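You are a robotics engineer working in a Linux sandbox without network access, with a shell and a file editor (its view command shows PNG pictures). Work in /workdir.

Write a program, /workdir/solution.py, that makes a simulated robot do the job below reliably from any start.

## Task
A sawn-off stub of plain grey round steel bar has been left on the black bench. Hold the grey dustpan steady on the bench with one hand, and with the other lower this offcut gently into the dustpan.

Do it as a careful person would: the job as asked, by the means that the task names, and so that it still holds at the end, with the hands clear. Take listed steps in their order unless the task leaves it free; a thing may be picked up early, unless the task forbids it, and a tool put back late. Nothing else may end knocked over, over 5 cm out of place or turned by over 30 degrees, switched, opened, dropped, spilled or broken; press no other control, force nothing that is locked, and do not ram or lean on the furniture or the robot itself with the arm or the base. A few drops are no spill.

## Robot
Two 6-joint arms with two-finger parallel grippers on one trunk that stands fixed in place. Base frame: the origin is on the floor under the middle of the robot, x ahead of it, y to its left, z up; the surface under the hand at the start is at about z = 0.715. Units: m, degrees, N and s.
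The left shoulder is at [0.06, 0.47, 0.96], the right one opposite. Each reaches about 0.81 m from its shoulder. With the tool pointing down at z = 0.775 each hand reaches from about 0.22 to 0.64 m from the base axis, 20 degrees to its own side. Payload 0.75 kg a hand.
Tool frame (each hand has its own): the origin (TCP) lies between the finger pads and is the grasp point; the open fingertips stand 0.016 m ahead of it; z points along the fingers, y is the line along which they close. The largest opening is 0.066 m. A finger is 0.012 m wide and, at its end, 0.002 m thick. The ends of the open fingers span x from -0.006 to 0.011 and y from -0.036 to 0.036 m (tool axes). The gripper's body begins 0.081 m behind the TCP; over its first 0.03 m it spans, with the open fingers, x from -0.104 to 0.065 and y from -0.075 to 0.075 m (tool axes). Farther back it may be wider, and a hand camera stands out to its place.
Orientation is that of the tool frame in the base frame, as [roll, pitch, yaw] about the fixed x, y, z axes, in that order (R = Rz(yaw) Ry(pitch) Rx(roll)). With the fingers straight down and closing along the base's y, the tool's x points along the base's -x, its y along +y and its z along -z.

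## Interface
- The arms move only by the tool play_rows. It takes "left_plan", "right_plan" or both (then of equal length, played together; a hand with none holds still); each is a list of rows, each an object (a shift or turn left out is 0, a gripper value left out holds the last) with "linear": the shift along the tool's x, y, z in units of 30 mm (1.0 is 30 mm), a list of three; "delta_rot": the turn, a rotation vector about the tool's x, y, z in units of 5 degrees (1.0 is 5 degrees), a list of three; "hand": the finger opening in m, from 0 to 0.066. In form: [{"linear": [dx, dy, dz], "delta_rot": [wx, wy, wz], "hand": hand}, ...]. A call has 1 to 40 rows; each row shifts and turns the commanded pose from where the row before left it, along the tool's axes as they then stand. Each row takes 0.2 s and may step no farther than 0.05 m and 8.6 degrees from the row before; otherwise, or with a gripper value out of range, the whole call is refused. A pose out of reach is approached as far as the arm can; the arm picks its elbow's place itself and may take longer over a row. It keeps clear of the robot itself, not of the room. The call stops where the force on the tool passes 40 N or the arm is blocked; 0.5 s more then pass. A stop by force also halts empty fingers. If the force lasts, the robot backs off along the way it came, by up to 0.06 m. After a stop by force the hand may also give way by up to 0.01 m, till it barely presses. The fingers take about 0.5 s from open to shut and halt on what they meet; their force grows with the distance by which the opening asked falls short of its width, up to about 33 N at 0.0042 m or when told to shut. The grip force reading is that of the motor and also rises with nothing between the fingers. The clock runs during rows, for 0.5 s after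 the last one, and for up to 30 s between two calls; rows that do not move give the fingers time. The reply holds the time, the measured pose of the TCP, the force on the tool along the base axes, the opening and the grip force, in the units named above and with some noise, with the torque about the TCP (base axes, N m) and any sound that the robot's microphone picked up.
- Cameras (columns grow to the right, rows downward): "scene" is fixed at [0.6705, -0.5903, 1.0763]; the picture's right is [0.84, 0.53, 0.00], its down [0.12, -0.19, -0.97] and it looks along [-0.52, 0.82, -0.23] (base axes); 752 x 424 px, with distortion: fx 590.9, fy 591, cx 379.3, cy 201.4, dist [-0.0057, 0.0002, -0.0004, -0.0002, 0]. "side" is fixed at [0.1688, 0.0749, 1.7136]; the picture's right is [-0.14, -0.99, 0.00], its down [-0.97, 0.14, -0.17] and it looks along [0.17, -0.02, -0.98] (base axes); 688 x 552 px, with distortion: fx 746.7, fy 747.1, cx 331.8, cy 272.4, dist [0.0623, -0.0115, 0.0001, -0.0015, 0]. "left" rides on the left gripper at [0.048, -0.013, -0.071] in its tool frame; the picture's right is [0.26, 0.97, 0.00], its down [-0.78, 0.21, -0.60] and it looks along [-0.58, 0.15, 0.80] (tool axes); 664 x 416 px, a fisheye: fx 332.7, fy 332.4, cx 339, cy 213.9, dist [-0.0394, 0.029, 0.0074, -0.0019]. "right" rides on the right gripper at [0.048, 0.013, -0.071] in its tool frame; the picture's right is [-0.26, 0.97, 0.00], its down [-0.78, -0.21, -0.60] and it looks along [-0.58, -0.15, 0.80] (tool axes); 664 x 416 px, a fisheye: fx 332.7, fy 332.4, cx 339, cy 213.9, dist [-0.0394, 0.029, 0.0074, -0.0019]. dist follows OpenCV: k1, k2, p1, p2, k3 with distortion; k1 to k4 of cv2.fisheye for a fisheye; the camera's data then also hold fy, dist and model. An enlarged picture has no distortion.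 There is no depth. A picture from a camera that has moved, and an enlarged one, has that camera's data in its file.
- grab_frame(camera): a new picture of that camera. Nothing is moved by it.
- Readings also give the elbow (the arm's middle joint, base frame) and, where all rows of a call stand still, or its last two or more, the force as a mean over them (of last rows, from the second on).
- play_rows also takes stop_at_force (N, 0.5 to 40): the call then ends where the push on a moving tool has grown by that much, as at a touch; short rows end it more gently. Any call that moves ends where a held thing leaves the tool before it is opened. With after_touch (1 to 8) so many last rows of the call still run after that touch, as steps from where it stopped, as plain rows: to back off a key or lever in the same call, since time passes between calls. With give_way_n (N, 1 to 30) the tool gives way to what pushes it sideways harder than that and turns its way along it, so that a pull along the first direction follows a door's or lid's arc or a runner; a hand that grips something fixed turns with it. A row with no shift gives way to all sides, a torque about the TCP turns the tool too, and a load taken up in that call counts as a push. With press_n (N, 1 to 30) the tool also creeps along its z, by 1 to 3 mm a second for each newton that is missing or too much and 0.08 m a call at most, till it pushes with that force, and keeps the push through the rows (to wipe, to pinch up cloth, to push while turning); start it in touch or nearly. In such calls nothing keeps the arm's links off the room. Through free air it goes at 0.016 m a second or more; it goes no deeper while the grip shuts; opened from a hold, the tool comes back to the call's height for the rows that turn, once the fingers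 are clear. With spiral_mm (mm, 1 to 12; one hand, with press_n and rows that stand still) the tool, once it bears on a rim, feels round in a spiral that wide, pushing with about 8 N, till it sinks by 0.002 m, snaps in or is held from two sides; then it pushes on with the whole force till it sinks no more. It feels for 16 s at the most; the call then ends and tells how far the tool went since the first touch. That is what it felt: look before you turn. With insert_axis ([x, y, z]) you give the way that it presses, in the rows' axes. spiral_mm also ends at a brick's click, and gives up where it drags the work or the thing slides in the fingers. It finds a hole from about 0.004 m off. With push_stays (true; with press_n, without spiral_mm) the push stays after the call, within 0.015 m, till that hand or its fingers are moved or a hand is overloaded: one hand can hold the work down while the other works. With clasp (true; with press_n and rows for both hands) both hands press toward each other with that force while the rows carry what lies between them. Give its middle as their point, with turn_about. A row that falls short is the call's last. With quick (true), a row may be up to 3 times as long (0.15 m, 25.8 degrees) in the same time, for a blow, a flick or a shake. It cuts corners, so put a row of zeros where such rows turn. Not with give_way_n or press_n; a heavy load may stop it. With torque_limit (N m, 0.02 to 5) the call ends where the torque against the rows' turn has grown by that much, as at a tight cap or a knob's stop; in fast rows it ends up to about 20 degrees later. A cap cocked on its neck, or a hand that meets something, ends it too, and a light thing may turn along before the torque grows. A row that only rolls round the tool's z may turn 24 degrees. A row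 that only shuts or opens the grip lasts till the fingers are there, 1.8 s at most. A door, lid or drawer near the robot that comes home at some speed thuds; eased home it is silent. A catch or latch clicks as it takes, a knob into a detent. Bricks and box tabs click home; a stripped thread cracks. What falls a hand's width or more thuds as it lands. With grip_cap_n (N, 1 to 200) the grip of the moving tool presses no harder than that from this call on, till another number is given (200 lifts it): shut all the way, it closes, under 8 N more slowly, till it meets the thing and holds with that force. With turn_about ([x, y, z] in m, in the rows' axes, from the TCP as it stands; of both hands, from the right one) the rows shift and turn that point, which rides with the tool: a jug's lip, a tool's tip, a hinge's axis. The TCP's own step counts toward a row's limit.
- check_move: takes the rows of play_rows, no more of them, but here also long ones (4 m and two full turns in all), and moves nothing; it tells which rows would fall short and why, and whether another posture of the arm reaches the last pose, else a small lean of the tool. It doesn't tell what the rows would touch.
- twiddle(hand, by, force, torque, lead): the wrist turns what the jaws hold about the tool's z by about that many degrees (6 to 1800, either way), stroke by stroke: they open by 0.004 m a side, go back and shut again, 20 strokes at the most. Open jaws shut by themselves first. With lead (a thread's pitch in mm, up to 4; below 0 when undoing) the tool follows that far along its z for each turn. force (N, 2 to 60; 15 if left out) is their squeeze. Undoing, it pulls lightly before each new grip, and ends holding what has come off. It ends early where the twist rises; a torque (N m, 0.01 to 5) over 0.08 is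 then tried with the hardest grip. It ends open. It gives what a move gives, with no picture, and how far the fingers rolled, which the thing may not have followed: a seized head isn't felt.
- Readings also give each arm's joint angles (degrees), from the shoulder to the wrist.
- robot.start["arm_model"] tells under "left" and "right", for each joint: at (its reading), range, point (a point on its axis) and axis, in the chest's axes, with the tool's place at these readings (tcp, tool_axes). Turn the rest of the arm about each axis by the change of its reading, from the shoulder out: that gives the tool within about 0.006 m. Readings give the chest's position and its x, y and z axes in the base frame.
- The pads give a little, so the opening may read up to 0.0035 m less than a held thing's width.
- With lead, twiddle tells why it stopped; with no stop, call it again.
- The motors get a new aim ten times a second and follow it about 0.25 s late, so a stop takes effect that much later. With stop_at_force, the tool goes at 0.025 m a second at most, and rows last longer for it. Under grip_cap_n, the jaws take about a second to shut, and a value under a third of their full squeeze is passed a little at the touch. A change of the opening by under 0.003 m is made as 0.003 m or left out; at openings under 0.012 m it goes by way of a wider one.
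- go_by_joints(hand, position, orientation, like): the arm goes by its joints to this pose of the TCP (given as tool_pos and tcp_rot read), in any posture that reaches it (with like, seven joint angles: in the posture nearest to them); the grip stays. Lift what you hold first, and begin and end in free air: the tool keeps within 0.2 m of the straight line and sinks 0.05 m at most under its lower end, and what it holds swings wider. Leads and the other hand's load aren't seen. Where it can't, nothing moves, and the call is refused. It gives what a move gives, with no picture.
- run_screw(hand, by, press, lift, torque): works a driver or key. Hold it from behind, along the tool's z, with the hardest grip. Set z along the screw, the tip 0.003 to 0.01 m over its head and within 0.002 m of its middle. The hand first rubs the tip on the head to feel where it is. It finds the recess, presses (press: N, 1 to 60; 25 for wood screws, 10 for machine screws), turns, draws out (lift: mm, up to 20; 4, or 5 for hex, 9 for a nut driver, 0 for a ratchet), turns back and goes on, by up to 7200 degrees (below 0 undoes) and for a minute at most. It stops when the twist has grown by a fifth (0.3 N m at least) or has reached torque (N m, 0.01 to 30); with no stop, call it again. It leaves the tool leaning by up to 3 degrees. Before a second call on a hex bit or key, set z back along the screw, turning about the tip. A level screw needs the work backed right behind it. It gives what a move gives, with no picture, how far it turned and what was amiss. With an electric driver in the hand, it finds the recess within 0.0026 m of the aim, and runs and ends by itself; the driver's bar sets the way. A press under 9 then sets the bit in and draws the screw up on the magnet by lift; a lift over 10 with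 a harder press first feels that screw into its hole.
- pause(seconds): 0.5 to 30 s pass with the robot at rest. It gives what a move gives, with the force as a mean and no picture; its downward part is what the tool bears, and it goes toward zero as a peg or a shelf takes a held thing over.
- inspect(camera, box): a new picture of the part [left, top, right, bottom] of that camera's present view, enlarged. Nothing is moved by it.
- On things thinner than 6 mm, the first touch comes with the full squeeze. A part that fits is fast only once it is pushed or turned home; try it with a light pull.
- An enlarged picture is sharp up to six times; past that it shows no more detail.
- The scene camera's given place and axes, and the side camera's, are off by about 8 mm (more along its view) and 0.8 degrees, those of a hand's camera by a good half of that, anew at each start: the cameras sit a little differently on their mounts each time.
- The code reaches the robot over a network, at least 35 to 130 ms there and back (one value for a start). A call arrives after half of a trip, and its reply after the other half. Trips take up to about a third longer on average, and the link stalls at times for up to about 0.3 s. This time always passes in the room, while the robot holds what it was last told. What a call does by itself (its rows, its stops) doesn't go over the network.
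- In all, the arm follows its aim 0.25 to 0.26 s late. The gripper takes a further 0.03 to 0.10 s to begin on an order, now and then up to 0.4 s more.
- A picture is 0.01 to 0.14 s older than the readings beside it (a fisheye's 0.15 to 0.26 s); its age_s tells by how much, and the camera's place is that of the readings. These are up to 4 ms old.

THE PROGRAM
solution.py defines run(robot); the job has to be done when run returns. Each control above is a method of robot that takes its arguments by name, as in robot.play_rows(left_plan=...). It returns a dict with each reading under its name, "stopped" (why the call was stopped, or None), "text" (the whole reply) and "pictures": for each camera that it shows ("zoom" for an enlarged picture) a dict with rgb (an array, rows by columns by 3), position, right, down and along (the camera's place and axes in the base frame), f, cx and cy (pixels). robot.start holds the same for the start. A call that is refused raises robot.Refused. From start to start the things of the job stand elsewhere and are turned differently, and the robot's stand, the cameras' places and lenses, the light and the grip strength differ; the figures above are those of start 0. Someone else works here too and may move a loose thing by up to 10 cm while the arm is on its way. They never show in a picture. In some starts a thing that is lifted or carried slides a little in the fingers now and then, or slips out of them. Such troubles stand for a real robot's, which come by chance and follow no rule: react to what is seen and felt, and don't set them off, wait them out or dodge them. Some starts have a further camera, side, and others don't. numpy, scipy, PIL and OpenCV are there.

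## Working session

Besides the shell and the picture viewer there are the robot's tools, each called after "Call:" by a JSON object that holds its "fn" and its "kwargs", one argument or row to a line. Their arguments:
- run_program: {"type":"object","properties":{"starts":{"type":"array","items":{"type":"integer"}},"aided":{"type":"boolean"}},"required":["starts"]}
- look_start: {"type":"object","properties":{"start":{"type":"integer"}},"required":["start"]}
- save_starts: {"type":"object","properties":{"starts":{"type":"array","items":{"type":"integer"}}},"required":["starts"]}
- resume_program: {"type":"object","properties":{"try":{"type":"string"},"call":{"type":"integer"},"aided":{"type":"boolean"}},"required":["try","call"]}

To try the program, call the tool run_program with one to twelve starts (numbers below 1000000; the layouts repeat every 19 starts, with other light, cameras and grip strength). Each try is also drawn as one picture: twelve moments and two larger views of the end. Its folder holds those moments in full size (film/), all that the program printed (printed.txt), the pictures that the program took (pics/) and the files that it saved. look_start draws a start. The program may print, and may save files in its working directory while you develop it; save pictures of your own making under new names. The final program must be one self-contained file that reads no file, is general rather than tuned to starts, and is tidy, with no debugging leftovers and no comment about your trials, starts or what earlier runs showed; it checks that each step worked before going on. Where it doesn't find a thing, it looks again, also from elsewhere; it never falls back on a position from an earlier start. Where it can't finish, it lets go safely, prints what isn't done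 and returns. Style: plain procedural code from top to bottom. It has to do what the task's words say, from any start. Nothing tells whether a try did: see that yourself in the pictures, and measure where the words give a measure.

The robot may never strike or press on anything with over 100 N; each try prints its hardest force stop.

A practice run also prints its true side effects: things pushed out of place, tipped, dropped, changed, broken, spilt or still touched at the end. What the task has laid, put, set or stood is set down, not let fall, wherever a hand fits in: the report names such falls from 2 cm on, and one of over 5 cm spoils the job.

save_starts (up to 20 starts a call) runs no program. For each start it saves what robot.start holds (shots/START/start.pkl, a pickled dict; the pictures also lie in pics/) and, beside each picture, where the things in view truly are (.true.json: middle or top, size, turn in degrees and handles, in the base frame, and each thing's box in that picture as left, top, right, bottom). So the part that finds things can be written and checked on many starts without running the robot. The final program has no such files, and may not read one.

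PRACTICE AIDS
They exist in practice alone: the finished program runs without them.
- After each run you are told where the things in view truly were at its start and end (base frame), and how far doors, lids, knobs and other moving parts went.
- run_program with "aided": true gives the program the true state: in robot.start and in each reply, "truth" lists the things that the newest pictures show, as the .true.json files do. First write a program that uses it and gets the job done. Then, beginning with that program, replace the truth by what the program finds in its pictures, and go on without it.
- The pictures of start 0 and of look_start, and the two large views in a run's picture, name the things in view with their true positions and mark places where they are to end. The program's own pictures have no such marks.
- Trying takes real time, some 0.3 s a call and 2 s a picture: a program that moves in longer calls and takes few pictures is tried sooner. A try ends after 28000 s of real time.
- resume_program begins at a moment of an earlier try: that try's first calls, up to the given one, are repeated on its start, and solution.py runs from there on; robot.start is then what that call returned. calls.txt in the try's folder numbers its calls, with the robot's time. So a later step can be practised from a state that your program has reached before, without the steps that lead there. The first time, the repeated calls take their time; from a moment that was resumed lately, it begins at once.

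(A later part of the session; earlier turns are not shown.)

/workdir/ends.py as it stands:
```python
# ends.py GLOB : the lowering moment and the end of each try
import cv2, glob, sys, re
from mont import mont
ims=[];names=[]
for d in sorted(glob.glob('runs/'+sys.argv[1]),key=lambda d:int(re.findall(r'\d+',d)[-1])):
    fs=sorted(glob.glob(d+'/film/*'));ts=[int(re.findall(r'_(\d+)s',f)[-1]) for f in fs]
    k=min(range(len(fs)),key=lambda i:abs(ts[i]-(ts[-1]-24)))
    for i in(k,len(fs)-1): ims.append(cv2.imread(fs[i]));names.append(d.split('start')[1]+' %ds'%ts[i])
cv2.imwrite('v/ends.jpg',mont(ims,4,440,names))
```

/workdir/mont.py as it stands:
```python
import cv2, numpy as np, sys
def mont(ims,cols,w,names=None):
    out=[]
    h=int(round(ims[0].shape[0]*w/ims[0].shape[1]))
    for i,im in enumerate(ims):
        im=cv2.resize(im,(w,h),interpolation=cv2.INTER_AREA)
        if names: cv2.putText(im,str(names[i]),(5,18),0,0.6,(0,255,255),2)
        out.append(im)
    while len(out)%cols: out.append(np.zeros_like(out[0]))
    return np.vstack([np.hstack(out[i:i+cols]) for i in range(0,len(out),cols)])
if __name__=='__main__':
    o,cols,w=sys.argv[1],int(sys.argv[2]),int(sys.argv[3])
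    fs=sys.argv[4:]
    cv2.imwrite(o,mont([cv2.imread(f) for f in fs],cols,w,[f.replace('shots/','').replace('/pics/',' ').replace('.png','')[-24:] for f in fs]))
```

View /workdir/v/ends.jpg

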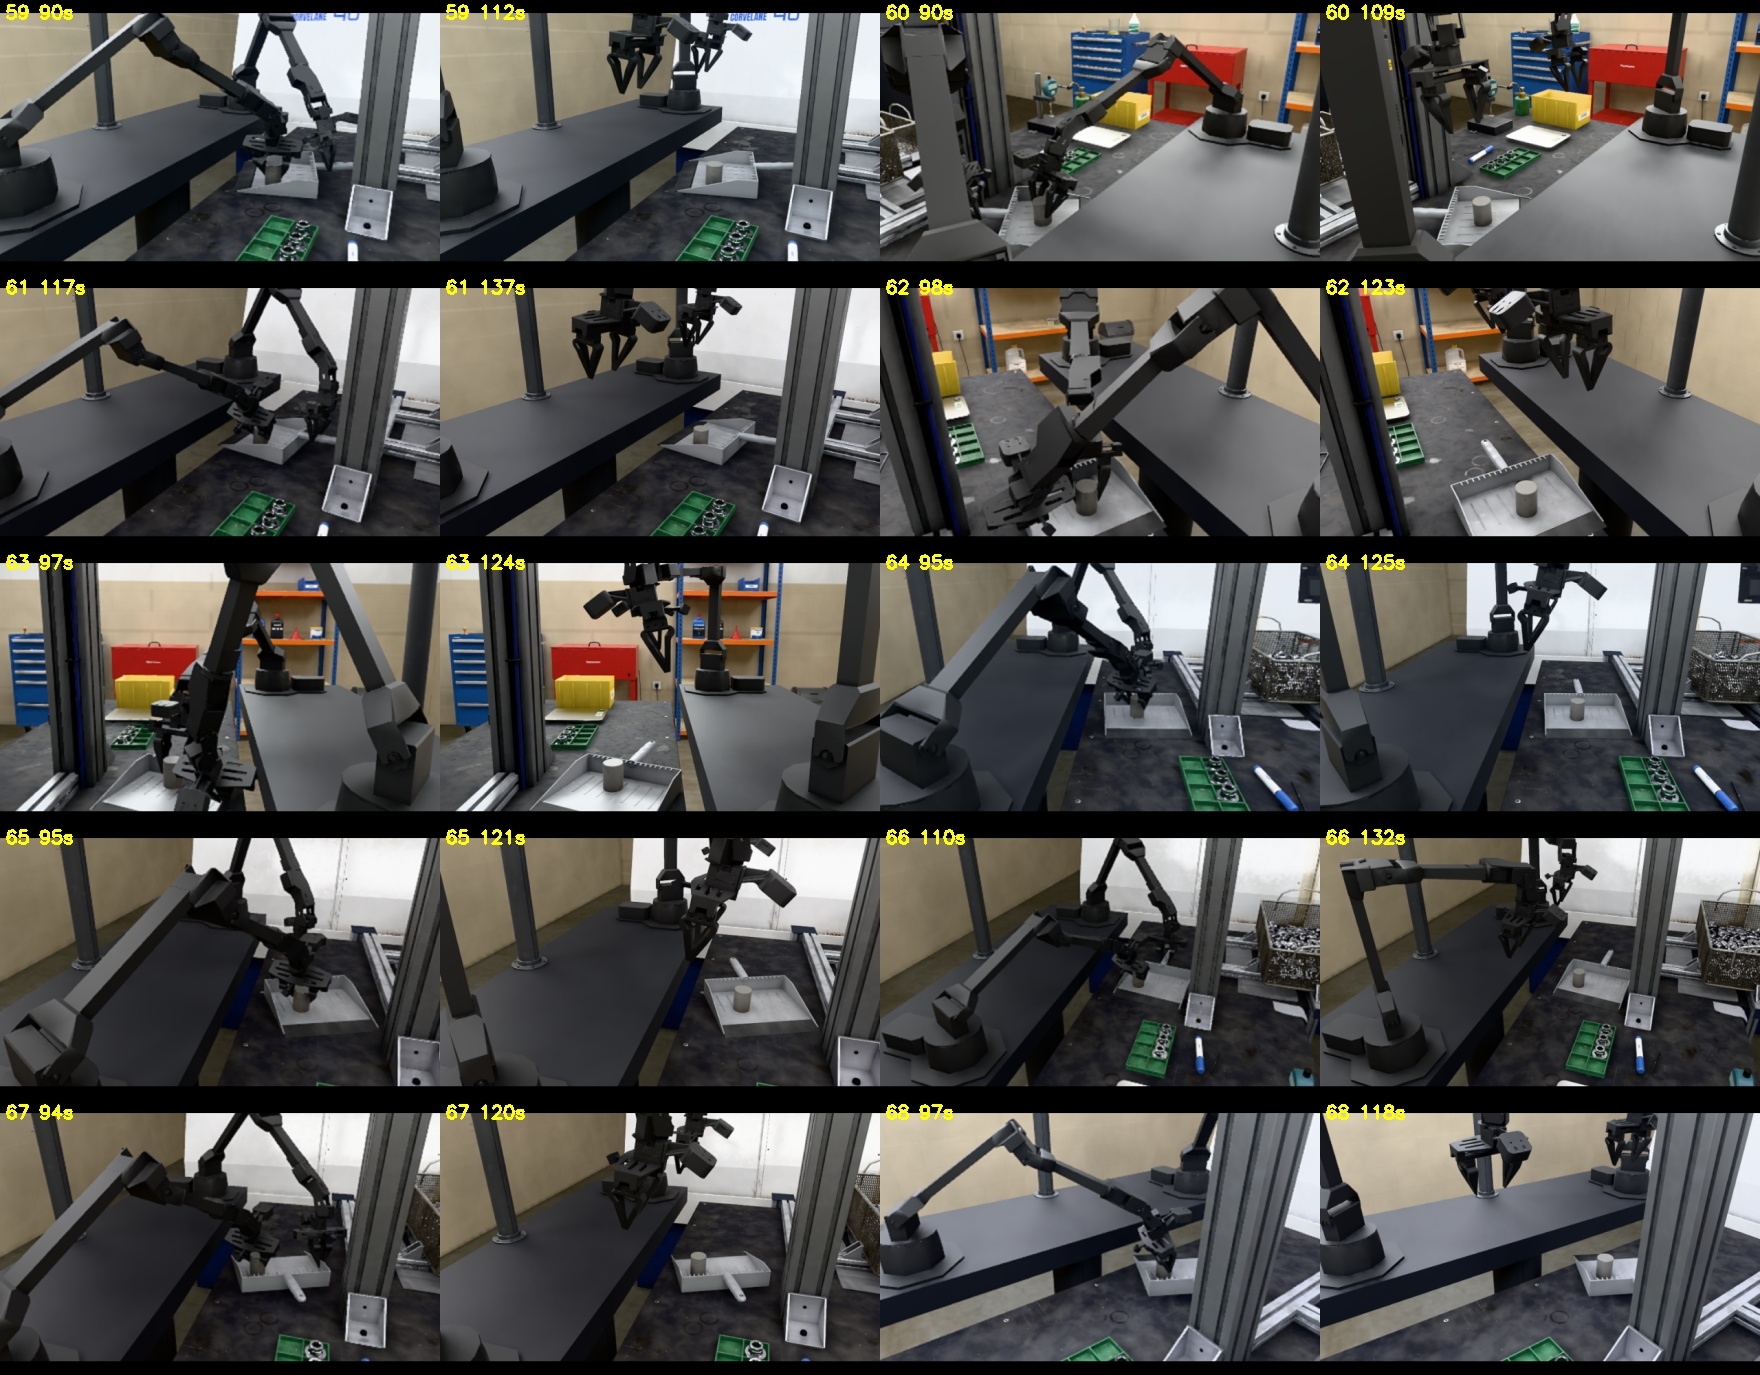

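Call:
{"fn": "run_program", "kwargs": {
  "starts": [1000,2011,30022,4033,50044,6055,700066,8077,90088,123456,234567,345678]
}}

```text
start 1000: the program ran to its end; ended at 157 s after 91 calls; force stops 0; side effects: none; picture: runs/022_start1000/film.png
truly, at the start (base frame, m): dustpan middle [0.302, 0.17, 0.747], turned 136.0 degrees; steel blank middle [0.257, -0.167, 0.745], turned 64.0 degrees; flanged bushing middle [0.418, -0.144, 0.732], turned -90.0 degrees; flanged bushing middle [0.418, -0.195, 0.732], turned -50.0 degrees; pocket tray middle [0.393, -0.22, 0.723], turned -90.0 degrees; flanged bushing middle [0.418, -0.245, 0.732], turned -10.0 degrees; marker pen middle [0.523, -0.21, 0.724], turned -82.0 degrees; drip mat middle [0.655, 0.442, 0.718], its own corners [[0.599, 0.562, 0.72], [0.601, 0.321, 0.718], [0.712, 0.324, 0.718], [0.707, 0.562, 0.72]], 98% lying open; flanged bushing middle [0.756, 0.374, 0.8], turned -9.0 degrees; flanged bushing middle [0.751, 0.409, 0.783], turned -100.0 degrees; flanged bushing middle [0.75, 0.344, 0.788], turned 64.0 degrees; flanged bushing middle [0.753, 0.477, 0.784], turned -46.0 degrees; flanged bushing middle [0.75, 0.51, 0.791], turned 144.0 degrees; flanged bushing middle [0.763, 0.436, 0.778], turned -104.0 degrees; flanged bushing middle [0.755, 0.267, 0.799], turned -71.0 degrees; flanged bushing middle [0.79, 0.449, 0.8], turned -117.0 degrees
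truly, at the end (base frame, m): dustpan middle [0.301, 0.17, 0.747], turned 137.0 degrees; steel blank middle [0.257, 0.158, 0.749], turned -6.0 degrees; pocket tray middle [0.393, -0.22, 0.723], turned -90.0 degrees; flanged bushing middle [0.418, -0.195, 0.732], turned -50.0 degrees; flanged bushing middle [0.418, -0.245, 0.732], turned -10.0 degrees; flanged bushing middle [0.418, -0.144, 0.732], turned -90.0 degrees; marker pen middle [0.523, -0.21, 0.724], turned -82.0 degrees; bench scale middle [0.448, -0.46, 0.724], turned -90.0 degrees; bench scale tare button middle [0.362, -0.515, 0.734], slid to -0.0 (shut 0.0, open 0.002); hex key middle [0.583, -0.23, 0.717], turned -102.0 degrees
truly, parts that move: bench scale tare button slides from 0 (shut) to 2 (open) mm: -0 at the start, -0 to -0 on the way, -0 at the end
Setback: the offcut was not lowered into the dustpan.
Done: the offcut was lowered into the dustpan and is seen there.

start 2011: the program ran to its end; ended at 124 s after 78 calls; force stops 0; side effects: none; picture: runs/022_start2011/film.png
truly, at the start (base frame, m): dustpan middle [0.341, 0.153, 0.747], turned -76.0 degrees; steel blank middle [0.295, -0.241, 0.745], turned 76.0 degrees; flanged bushing middle [0.49, -0.094, 0.732], turned -90.0 degrees; flanged bushing middle [0.49, -0.145, 0.732], turned -50.0 degrees; pocket tray middle [0.465, -0.17, 0.723], turned -90.0 degrees; flanged bushing middle [0.49, -0.195, 0.732], turned -10.0 degrees; marker pen middle [0.595, -0.16, 0.724], turned -82.0 degrees
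truly, at the end (base frame, m): dustpan middle [0.343, 0.153, 0.747], turned -76.0 degrees; steel blank middle [0.319, 0.091, 0.749], turned 39.0 degrees; pocket tray middle [0.465, -0.17, 0.723], turned -90.0 degrees; flanged bushing middle [0.49, -0.195, 0.732], turned -10.0 degrees; flanged bushing middle [0.49, -0.145, 0.732], turned -50.0 degrees; flanged bushing middle [0.49, -0.094, 0.732], turned -90.0 degrees
truly, parts that move: bench scale tare button slides from 0 (shut) to 2 (open) mm: -0 at the start, -0 to -0 on the way, -0 at the end
Done: the offcut was lowered into the dustpan and is seen there.

start 30022: the program ran to its end; ended at 118 s after 74 calls; force stops 0; side effects: none; picture: runs/022_start30022/film.png
truly, at the start (base frame, m): dustpan middle [0.377, 0.148, 0.747], turned -164.0 degrees; steel blank middle [0.261, -0.292, 0.745], turned 109.0 degrees; flanged bushing middle [0.465, -0.144, 0.732], turned -90.0 degrees; flanged bushing middle [0.465, -0.195, 0.732], turned -50.0 degrees; pocket tray middle [0.44, -0.22, 0.723], turned -90.0 degrees; flanged bushing middle [0.465, -0.245, 0.732], turned -10.0 degrees
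truly, at the end (base frame, m): dustpan middle [0.378, 0.145, 0.747], turned -163.0 degrees; steel blank middle [0.342, 0.07, 0.749], turned 75.0 degrees; pocket tray middle [0.44, -0.22, 0.723], turned -90.0 degrees; flanged bushing middle [0.465, -0.195, 0.732], turned -50.0 degrees; flanged bushing middle [0.465, -0.245, 0.732], turned -10.0 degrees; flanged bushing middle [0.465, -0.144, 0.732], turned -90.0 degrees; marker pen middle [0.57, -0.21, 0.724], turned -82.0 degrees
truly, parts that move: bench scale tare button slides from 0 (shut) to 2 (open) mm: -0 at the start, -0 to -0 on the way, -0 at the end
Done: the offcut was lowered into the dustpan and is seen there.

start 4033: the program ran to its end; ended at 120 s after 67 calls; force stops 0; side effects: none; picture: runs/022_start4033/film.png
truly, at the start (base frame, m): dustpan middle [0.318, 0.07, 0.747], turned 93.0 degrees; steel blank middle [0.327, -0.28, 0.745], turned -118.0 degrees; flanged bushing middle [0.545, -0.177, 0.732], turned -90.0 degrees; flanged bushing middle [0.545, -0.228, 0.732], turned -50.0 degrees; pocket tray middle [0.52, -0.253, 0.723], turned -90.0 degrees
truly, at the end (base frame, m): dustpan middle [0.317, 0.07, 0.747], turned 93.0 degrees; steel blank middle [0.309, 0.118, 0.749], turned -135.0 degrees; pocket tray middle [0.52, -0.253, 0.723], turned -90.0 degrees; flanged bushing middle [0.545, -0.177, 0.732], turned -90.0 degrees; flanged bushing middle [0.545, -0.228, 0.732], turned -50.0 degrees; flanged bushing middle [0.545, -0.278, 0.732], turned -10.0 degrees
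truly, parts that move: gauge lifting lever turns from 0 (shut) to 60 (open) degrees: 0 at the start, 0 to 0 on the way, 0 at the end
Done: the offcut was lowered into the dustpan and is seen there.

start 50044: the program ran to its end; ended at 113 s after 67 calls; force stops 0; side effects: none; picture: runs/022_start50044/film.png
truly, at the start (base frame, m): dustpan middle [0.369, 0.173, 0.747], turned -99.0 degrees; steel blank middle [0.229, -0.195, 0.745], turned -36.0 degrees; flanged bushing middle [0.489, -0.144, 0.732], turned -90.0 degrees; flanged bushing middle [0.489, -0.195, 0.732], turned -50.0 degrees; pocket tray middle [0.464, -0.22, 0.723], turned -90.0 degrees; flanged bushing middle [0.489, -0.245, 0.732], turned -10.0 degrees; marker pen middle [0.594, -0.21, 0.724], turned -82.0 degrees; drip mat middle [0.705, 0.442, 0.718], its own corners [[0.649, 0.562, 0.72], [0.651, 0.321, 0.718], [0.762, 0.324, 0.718], [0.757, 0.562, 0.72]], 98% lying open; flanged bushing middle [0.805, 0.267, 0.799], turned -71.0 degrees; flanged bushing middle [0.806, 0.374, 0.8], turned -9.0 degrees; flanged bushing middle [0.8, 0.344, 0.788], turned 64.0 degrees; flanged bushing middle [0.805, 0.296, 0.778], turned 136.0 degrees; flanged bushing middle [0.801, 0.409, 0.783], turned -100.0 degrees; flanged bushing middle [0.804, 0.258, 0.773], turned -163.0 degrees; flanged bushing middle [0.81, 0.381, 0.773], turned 23.0 degrees; flanged bushing middle [0.804, 0.214, 0.773], turned -4.0 degrees
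truly, at the end (base frame, m): dustpan middle [0.365, 0.174, 0.747], turned -98.0 degrees; steel blank middle [0.342, 0.108, 0.749], turned -110.0 degrees; pocket tray middle [0.464, -0.22, 0.723], turned -90.0 degrees; flanged bushing middle [0.489, -0.195, 0.732], turned -50.0 degrees; flanged bushing middle [0.489, -0.245, 0.732], turned -10.0 degrees; flanged bushing middle [0.489, -0.144, 0.732], turned -90.0 degrees
truly, parts that move: bench scale tare button slides from 0 (shut) to 2 (open) mm: -0 at the start, -0 to -0 on the way, -0 at the end
Done: the offcut was lowered into the dustpan and is seen there.

start 6055: the program ran to its end; ended at 133 s after 73 calls; force stops 0; side effects: none; picture: runs/022_start6055/film.png
truly, at the start (base frame, m): dustpan middle [0.355, -0.087, 0.747], turned 128.0 degrees; steel blank middle [0.215, -0.281, 0.745], turned -153.0 degrees; flanged bushing middle [0.217, -0.421, 0.732], turned -135.0 degrees; flanged bushing middle [0.181, -0.457, 0.732], turned -95.0 degrees; pocket tray middle [0.146, -0.457, 0.723], turned -135.0 degrees; marker pen middle [0.245, -0.542, 0.724], turned -127.0 degrees; hex key middle [0.273, -0.598, 0.717], turned -147.0 degrees
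truly, at the end (base frame, m): dustpan middle [0.354, -0.088, 0.747], turned 128.0 degrees; steel blank middle [0.301, -0.112, 0.748], turned -82.0 degrees; flanged bushing middle [0.217, -0.421, 0.732], turned -135.0 degrees; flanged bushing middle [0.181, -0.457, 0.732], turned -95.0 degrees; pocket tray middle [0.146, -0.457, 0.723], turned -135.0 degrees
Setback: the offcut was not gripped.
Done: the offcut was lowered into the dustpan and is seen there.

start 700066: the program ran to its end; ended at 115 s after 72 calls; force stops 0; side effects: none; picture: runs/022_start700066/film.png
truly, at the start (base frame, m): dustpan middle [0.368, 0.14, 0.747], turned 152.0 degrees; steel blank middle [0.267, -0.193, 0.745], turned 72.0 degrees; flanged bushing middle [0.499, -0.194, 0.732], turned -90.0 degrees; flanged bushing middle [0.499, -0.245, 0.732], turned -50.0 degrees; pocket tray middle [0.474, -0.27, 0.723], turned -90.0 degrees; flanged bushing middle [0.499, -0.295, 0.732], turned -10.0 degrees; marker pen middle [0.604, -0.26, 0.724], turned -82.0 degrees; drip mat middle [0.705, 0.392, 0.718], its own corners [[0.649, 0.512, 0.72], [0.651, 0.271, 0.718], [0.762, 0.274, 0.718], [0.757, 0.512, 0.72]], 98% lying open; flanged bushing middle [0.805, 0.217, 0.799], turned -71.0 degrees; flanged bushing middle [0.806, 0.324, 0.8], turned -9.0 degrees; flanged bushing middle [0.8, 0.294, 0.788], turned 64.0 degrees
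truly, at the end (base frame, m): dustpan middle [0.369, 0.141, 0.747], turned 153.0 degrees; steel blank middle [0.307, 0.111, 0.749], turned 15.0 degrees; pocket tray middle [0.474, -0.27, 0.723], turned -90.0 degrees; flanged bushing middle [0.499, -0.194, 0.732], turned -90.0 degrees; flanged bushing middle [0.499, -0.245, 0.732], turned -50.0 degrees; flanged bushing middle [0.499, -0.295, 0.732], turned -10.0 degrees
truly, parts that move: bench scale tare button slides from 0 (shut) to 2 (open) mm: -0 at the start, -0 to -0 on the way, -0 at the end
Done: the offcut was lowered into the dustpan and is seen there.

start 8077: the program ran to its end; ended at 151 s after 94 calls; force stops 0; side effects: none; picture: runs/022_start8077/film.png
truly, at the start (base frame, m): dustpan middle [0.377, 0.148, 0.747], turned -164.0 degrees; steel blank middle [0.261, -0.292, 0.745], turned 109.0 degrees; flanged bushing middle [0.465, -0.144, 0.732], turned -90.0 degrees; flanged bushing middle [0.465, -0.195, 0.732], turned -50.0 degrees; pocket tray middle [0.44, -0.22, 0.723], turned -90.0 degrees; flanged bushing middle [0.465, -0.245, 0.732], turned -10.0 degrees; marker pen middle [0.57, -0.21, 0.724], turned -82.0 degrees
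truly, at the end (base frame, m): dustpan middle [0.38, 0.146, 0.747], turned -162.0 degrees; steel blank middle [0.339, 0.091, 0.749], turned 24.0 degrees; pocket tray middle [0.44, -0.22, 0.723], turned -90.0 degrees; flanged bushing middle [0.465, -0.195, 0.732], turned -50.0 degrees; flanged bushing middle [0.465, -0.245, 0.732], turned -10.0 degrees; flanged bushing middle [0.465, -0.144, 0.732], turned -90.0 degrees; marker pen middle [0.57, -0.21, 0.724], turned -82.0 degrees
truly, parts that move: bench scale tare button slides from 0 (shut) to 2 (open) mm: -0 at the start, -0 to -0 on the way, -0 at the end
Setback: the offcut was not lowered into the dustpan.
Done: the offcut was lowered into the dustpan and is seen there.

start 90088: the program ran to its end; ended at 120 s after 71 calls; force stops 0; side effects: none; picture: runs/022_start90088/film.png
truly, at the start (base frame, m): dustpan middle [0.41, 0.216, 0.747], turned -97.0 degrees; steel blank middle [0.307, -0.156, 0.745], turned 56.0 degrees; flanged bushing middle [0.491, -0.094, 0.732], turned -90.0 degrees; flanged bushing middle [0.491, -0.145, 0.732], turned -50.0 degrees; pocket tray middle [0.466, -0.17, 0.723], turned -90.0 degrees; flanged bushing middle [0.491, -0.195, 0.732], turned -10.0 degrees
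truly, at the end (base frame, m): dustpan middle [0.404, 0.217, 0.747], turned -97.0 degrees; steel blank middle [0.343, 0.155, 0.749], turned 28.0 degrees; pocket tray middle [0.466, -0.17, 0.723], turned -90.0 degrees; flanged bushing middle [0.491, -0.195, 0.732], turned -10.0 degrees; flanged bushing middle [0.491, -0.145, 0.732], turned -50.0 degrees; flanged bushing middle [0.491, -0.094, 0.732], turned -90.0 degrees; bench scale tare button middle [0.435, -0.465, 0.734], slid to -0.0 (shut 0.0, open 0.002)
truly, parts that move: bench scale tare button slides from 0 (shut) to 2 (open) mm: -0 at the start, -0 to -0 on the way, -0 at the end
Done: the offcut was lowered into the dustpan and is seen there.

start 123456: the program ran to its end; ended at 128 s after 75 calls; force stops 0; side effects: none; picture: runs/022_start123456/film.png
truly, at the start (base frame, m): dustpan middle [0.355, -0.087, 0.747], turned 128.0 degrees; steel blank middle [0.215, -0.281, 0.745], turned -153.0 degrees; flanged bushing middle [0.217, -0.421, 0.732], turned -135.0 degrees; flanged bushing middle [0.181, -0.457, 0.732], turned -95.0 degrees; pocket tray middle [0.146, -0.457, 0.723], turned -135.0 degrees; marker pen middle [0.245, -0.542, 0.724], turned -127.0 degrees
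truly, at the end (base frame, m): dustpan middle [0.356, -0.087, 0.747], turned 128.0 degrees; steel blank middle [0.315, -0.083, 0.749], turned 125.0 degrees; flanged bushing middle [0.217, -0.421, 0.732], turned -135.0 degrees; flanged bushing middle [0.181, -0.457, 0.732], turned -95.0 degrees; pocket tray middle [0.146, -0.457, 0.723], turned -135.0 degrees
Done: the offcut was lowered into the dustpan and is seen there.

start 234567: the program ran to its end; ended at 144 s after 82 calls; force stops 0; side effects: none; picture: runs/022_start234567/film.png
truly, at the start (base frame, m): dustpan middle [0.302, 0.17, 0.747], turned 137.0 degrees; steel blank middle [0.257, -0.167, 0.745], turned 64.0 degrees; flanged bushing middle [0.418, -0.144, 0.732], turned -90.0 degrees; flanged bushing middle [0.418, -0.195, 0.732], turned -50.0 degrees; pocket tray middle [0.393, -0.22, 0.723], turned -90.0 degrees; flanged bushing middle [0.418, -0.245, 0.732], turned -10.0 degrees; drip mat middle [0.655, 0.442, 0.718], its own corners [[0.599, 0.562, 0.72], [0.601, 0.321, 0.718], [0.712, 0.324, 0.718], [0.707, 0.562, 0.72]], 98% lying open; marker pen middle [0.523, -0.21, 0.724], turned -82.0 degrees; flanged bushing middle [0.756, 0.374, 0.8], turned -9.0 degrees; flanged bushing middle [0.751, 0.409, 0.783], turned -100.0 degrees; flanged bushing middle [0.75, 0.344, 0.788], turned 64.0 degrees; flanged bushing middle [0.753, 0.477, 0.784], turned -46.0 degrees; flanged bushing middle [0.75, 0.511, 0.791], turned 144.0 degrees; flanged bushing middle [0.763, 0.436, 0.778], turned -104.0 degrees
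truly, at the end (base frame, m): dustpan middle [0.301, 0.17, 0.747], turned 136.0 degrees; steel blank middle [0.254, 0.162, 0.749], turned 62.0 degrees; pocket tray middle [0.393, -0.22, 0.723], turned -90.0 degrees; flanged bushing middle [0.418, -0.195, 0.732], turned -50.0 degrees; flanged bushing middle [0.418, -0.245, 0.732], turned -10.0 degrees; flanged bushing middle [0.418, -0.144, 0.732], turned -90.0 degrees; marker pen middle [0.523, -0.21, 0.724], turned -82.0 degrees; bench scale middle [0.448, -0.46, 0.724], turned -90.0 degrees; bench scale tare button middle [0.362, -0.515, 0.734], slid to -0.0 (shut 0.0, open 0.002); hex key middle [0.583, -0.23, 0.717], turned -102.0 degrees
truly, parts that move: bench scale tare button slides from 0 (shut) to 2 (open) mm: -0 at the start, -0 to -0 on the way, -0 at the end
Setback: the offcut was not gripped.
Done: the offcut was lowered into the dustpan and is seen there.

start 345678: the program ran to its end; ended at 199 s after 108 calls; force stops 0; side effects: none; picture: runs/022_start345678/film.png
truly, at the start (base frame, m): dustpan middle [0.368, 0.14, 0.747], turned 152.0 degrees; steel blank middle [0.267, -0.193, 0.745], turned 72.0 degrees; flanged bushing middle [0.499, -0.194, 0.732], turned -90.0 degrees; drip mat middle [0.705, 0.392, 0.718], its own corners [[0.649, 0.512, 0.72], [0.651, 0.271, 0.718], [0.762, 0.274, 0.718], [0.757, 0.512, 0.72]], 98% lying open; flanged bushing middle [0.499, -0.245, 0.732], turned -50.0 degrees; flanged bushing middle [0.801, 0.359, 0.783], turned -100.0 degrees; flanged bushing middle [0.806, 0.324, 0.8], turned -9.0 degrees; pocket tray middle [0.474, -0.27, 0.723], turned -90.0 degrees; flanged bushing middle [0.8, 0.46, 0.791], turned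 144.0 degrees; flanged bushing middle [0.803, 0.427, 0.784], turned -46.0 degrees; flanged bushing middle [0.8, 0.294, 0.788], turned 64.0 degrees; flanged bushing middle [0.813, 0.386, 0.778], turned -104.0 degrees
truly, at the end (base frame, m): dustpan middle [0.369, 0.138, 0.747], turned 153.0 degrees; steel blank middle [0.304, 0.108, 0.749], turned -7.0 degrees; pocket tray middle [0.474, -0.27, 0.723], turned -90.0 degrees; flanged bushing middle [0.499, -0.194, 0.732], turned -90.0 degrees; flanged bushing middle [0.499, -0.245, 0.732], turned -50.0 degrees; flanged bushing middle [0.499, -0.295, 0.732], turned -10.0 degrees
truly, parts that move: bench scale tare button slides from 0 (shut) to 2 (open) mm: -0 at the start, -0 to -0 on the way, -0 at the end
Setback: the offcut was not gripped.
A move was stopped in row 8 (right hand): the held thing left the tool
Setback: the offcut was not lowered into the dustpan.
A move was stopped in row 12 (right hand): the held thing left the tool
Setback: the offcut was not lowered into the dustpan.
Done: the offcut was lowered into the dustpan and is seen there.
```

```bash
cd /workdir; python3 ends.py '021_*'; python3 - <<'E'
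import cv2,glob
from mont import mont
ims=[];names=[]
for s in (73,75):
    fs=sorted(glob.glob(f'runs/021_start{s}/pics/*side*.png'));print(fs)
    for f in fs[-3:]: ims.append(cv2.imread(f));names.append(f'{s} '+f.split('/')[-1])
cv2.imwrite('v/a.jpg',mont(ims,3,430,names))
E
```

```text
['runs/021_start73/pics/000_side.png', 'runs/021_start73/pics/012_side.png', 'runs/021_start73/pics/029_side.png', 'runs/021_start73/pics/040_side.png', 'runs/021_start73/pics/098_side.png']
['runs/021_start75/pics/000_side.png', 'runs/021_start75/pics/012_side.png', 'runs/021_start75/pics/030_side.png', 'runs/021_start75/pics/043_side.png', 'runs/021_start75/pics/100_side.png']
```

View /workdir/v/ends.jpg

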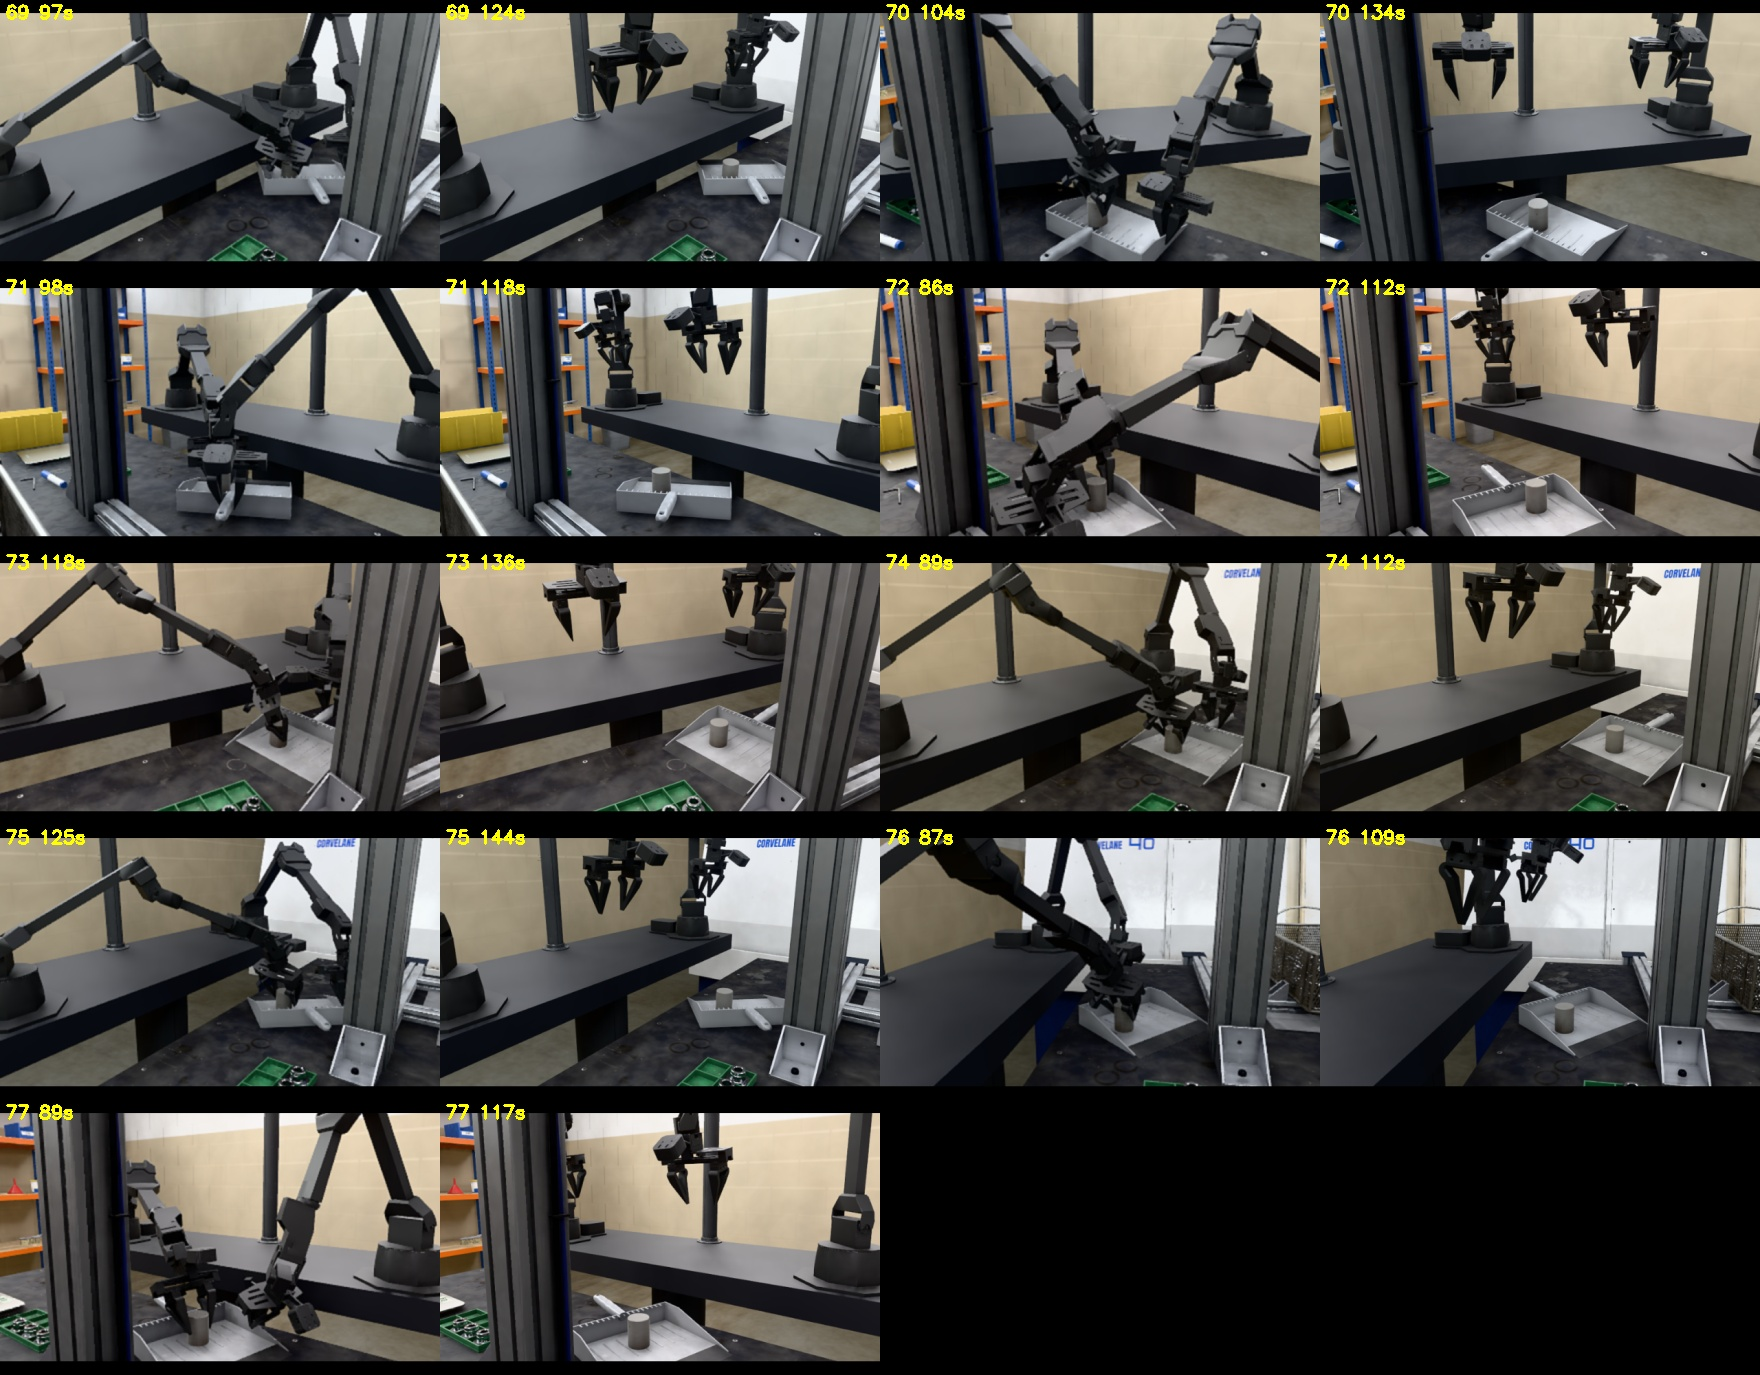

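View /workdir/v/a.jpg

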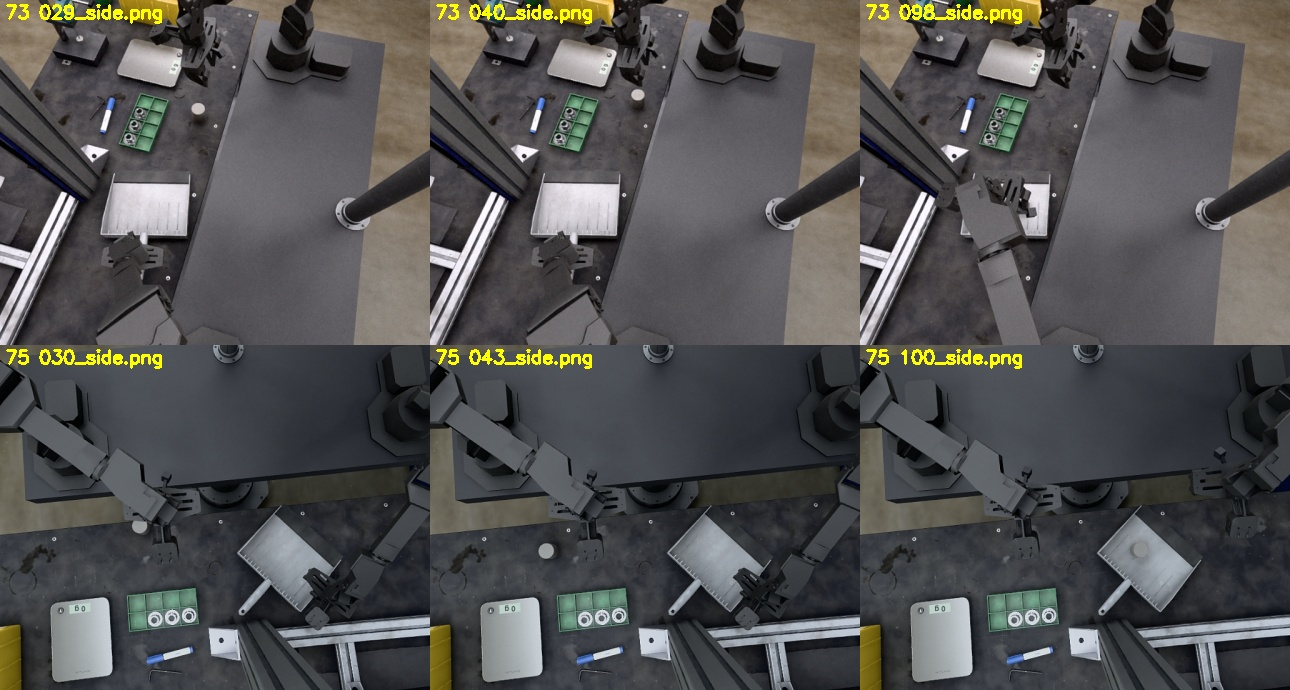

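```bash
cd /workdir; python3 ends.py '022_*'; python3 - <<'E'
import cv2,glob
from mont import mont
ims=[];names=[]
for s,sl in ((6055,slice(2,4)),(234567,slice(2,4)),(345678,slice(2,6))):
    fs=sorted(glob.glob(f'runs/022_start{s}/pics/*scene*.png'))
    for f in fs[sl]: ims.append(cv2.imread(f));names.append(f'{s} '+f.split('/')[-1])
cv2.imwrite('v/a.jpg',mont(ims,4,440,names))
E
for s in 1000 8077; do ls runs/022_start$s/pics | tr '\n' ' '; echo; done; sed -n 28,50p runs/022_start8077/calls.txt | cut -c1-150; cmp solution.py runs/022_start1000/solution.py && cmp solution.py runs/020_start59/solution.py && echo same; grep -nE "open\(|pickle|truth|print\(" solution.py
```

```text
000_left.json 000_left.png 000_right.json 000_right.png 000_scene.json 000_scene.png 000_side.json 000_side.png 004_left.json 004_left.png 005_right.json 005_right.png 009_left.json 009_left.png 010_right.json 010_right.png 011_scene.json 011_scene.png 012_side.json 012_side.png 015_left.json 015_left.png 017_left.json 017_left.png 019_left.json 019_left.png 027_right.json 027_right.png 028_scene.json 028_scene.png 029_side.json 029_side.png 032_right.json 032_right.png 034_right.json 034_right.png 036_right.json 036_right.png 040_right.json 040_right.png 041_right.json 041_right.png 053_right.json 053_right.png 054_scene.json 054_scene.png 055_side.json 055_side.png 059_right.json 059_right.png 062_right.json 062_right.png 065_right.json 065_right.png 072_right.json 072_right.png 075_right.json 075_right.png 077_right.json 077_right.png 080_right.json 080_right.png 082_right.json 082_right.png 108_left.json 108_left.png 109_right.json 109_right.png 110_scene.json 110_scene.png 111_side.json 111_side.png 
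000_left.json 000_left.png 000_right.json 000_right.png 000_scene.json 000_scene.png 000_side.json 000_side.png 004_left.json 004_left.png 005_right.json 005_right.png 009_left.json 009_left.png 010_right.json 010_right.png 011_scene.json 011_scene.png 012_side.json 012_side.png 015_left.json 015_left.png 017_left.json 017_left.png 019_left.json 019_left.png 035_right.json 035_right.png 036_scene.json 036_scene.png 037_side.json 037_side.png 040_right.json 040_right.png 043_right.json 043_right.png 046_right.json 046_right.png 051_right.json 051_right.png 052_right.json 052_right.png 061_right.json 061_right.png 062_scene.json 062_scene.png 063_side.json 063_side.png 066_right.json 066_right.png 069_right.json 069_right.png 072_right.json 072_right.png 075_right.json 075_right.png 078_right.json 078_right.png 080_right.json 080_right.png 083_right.json 083_right.png 085_right.json 085_right.png 111_left.json 111_left.png 112_right.json 112_right.png 113_scene.json 113_scene.png 114_side.json 114_side.png 
28 44.2 s play_rows
29 44.2 s grab_frame
30 44.3 s grab_frame
31 44.4 s grab_frame
32 53.4 s play_rows
33 53.4 s grab_frame
34 55.7 s play_rows
35 56.8 s play_rows
36 56.9 s grab_frame
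37 59.0 s play_rows
38 59.0 s grab_frame
39 60.4 s play_rows
40 62.1 s play_rows
41 64.6 s play_rows
42 64.6 s grab_frame
43 65.0 s grab_frame
44 66.5 s play_rows
45 67.6 s play_rows
46 68.8 s play_rows
47 70.5 s play_rows
48 72.5 s play_rows
49 79.7 s play_rows
50 79.8 s grab_frame
same
991:            print("A move was refused:", refusal)
994:            print("A move was", state["readings"]["stopped"].split(";")[0])
1345:            print("Done: the offcut was lowered into the dustpan and is seen there.")
1350:            print(f"Setback: {trouble}.")
1353:        print("Not confirmed: the offcut was lowered into the dustpan but is not seen there.")
1355:        print("Not done: the offcut has not been lowered into the dustpan.")
```

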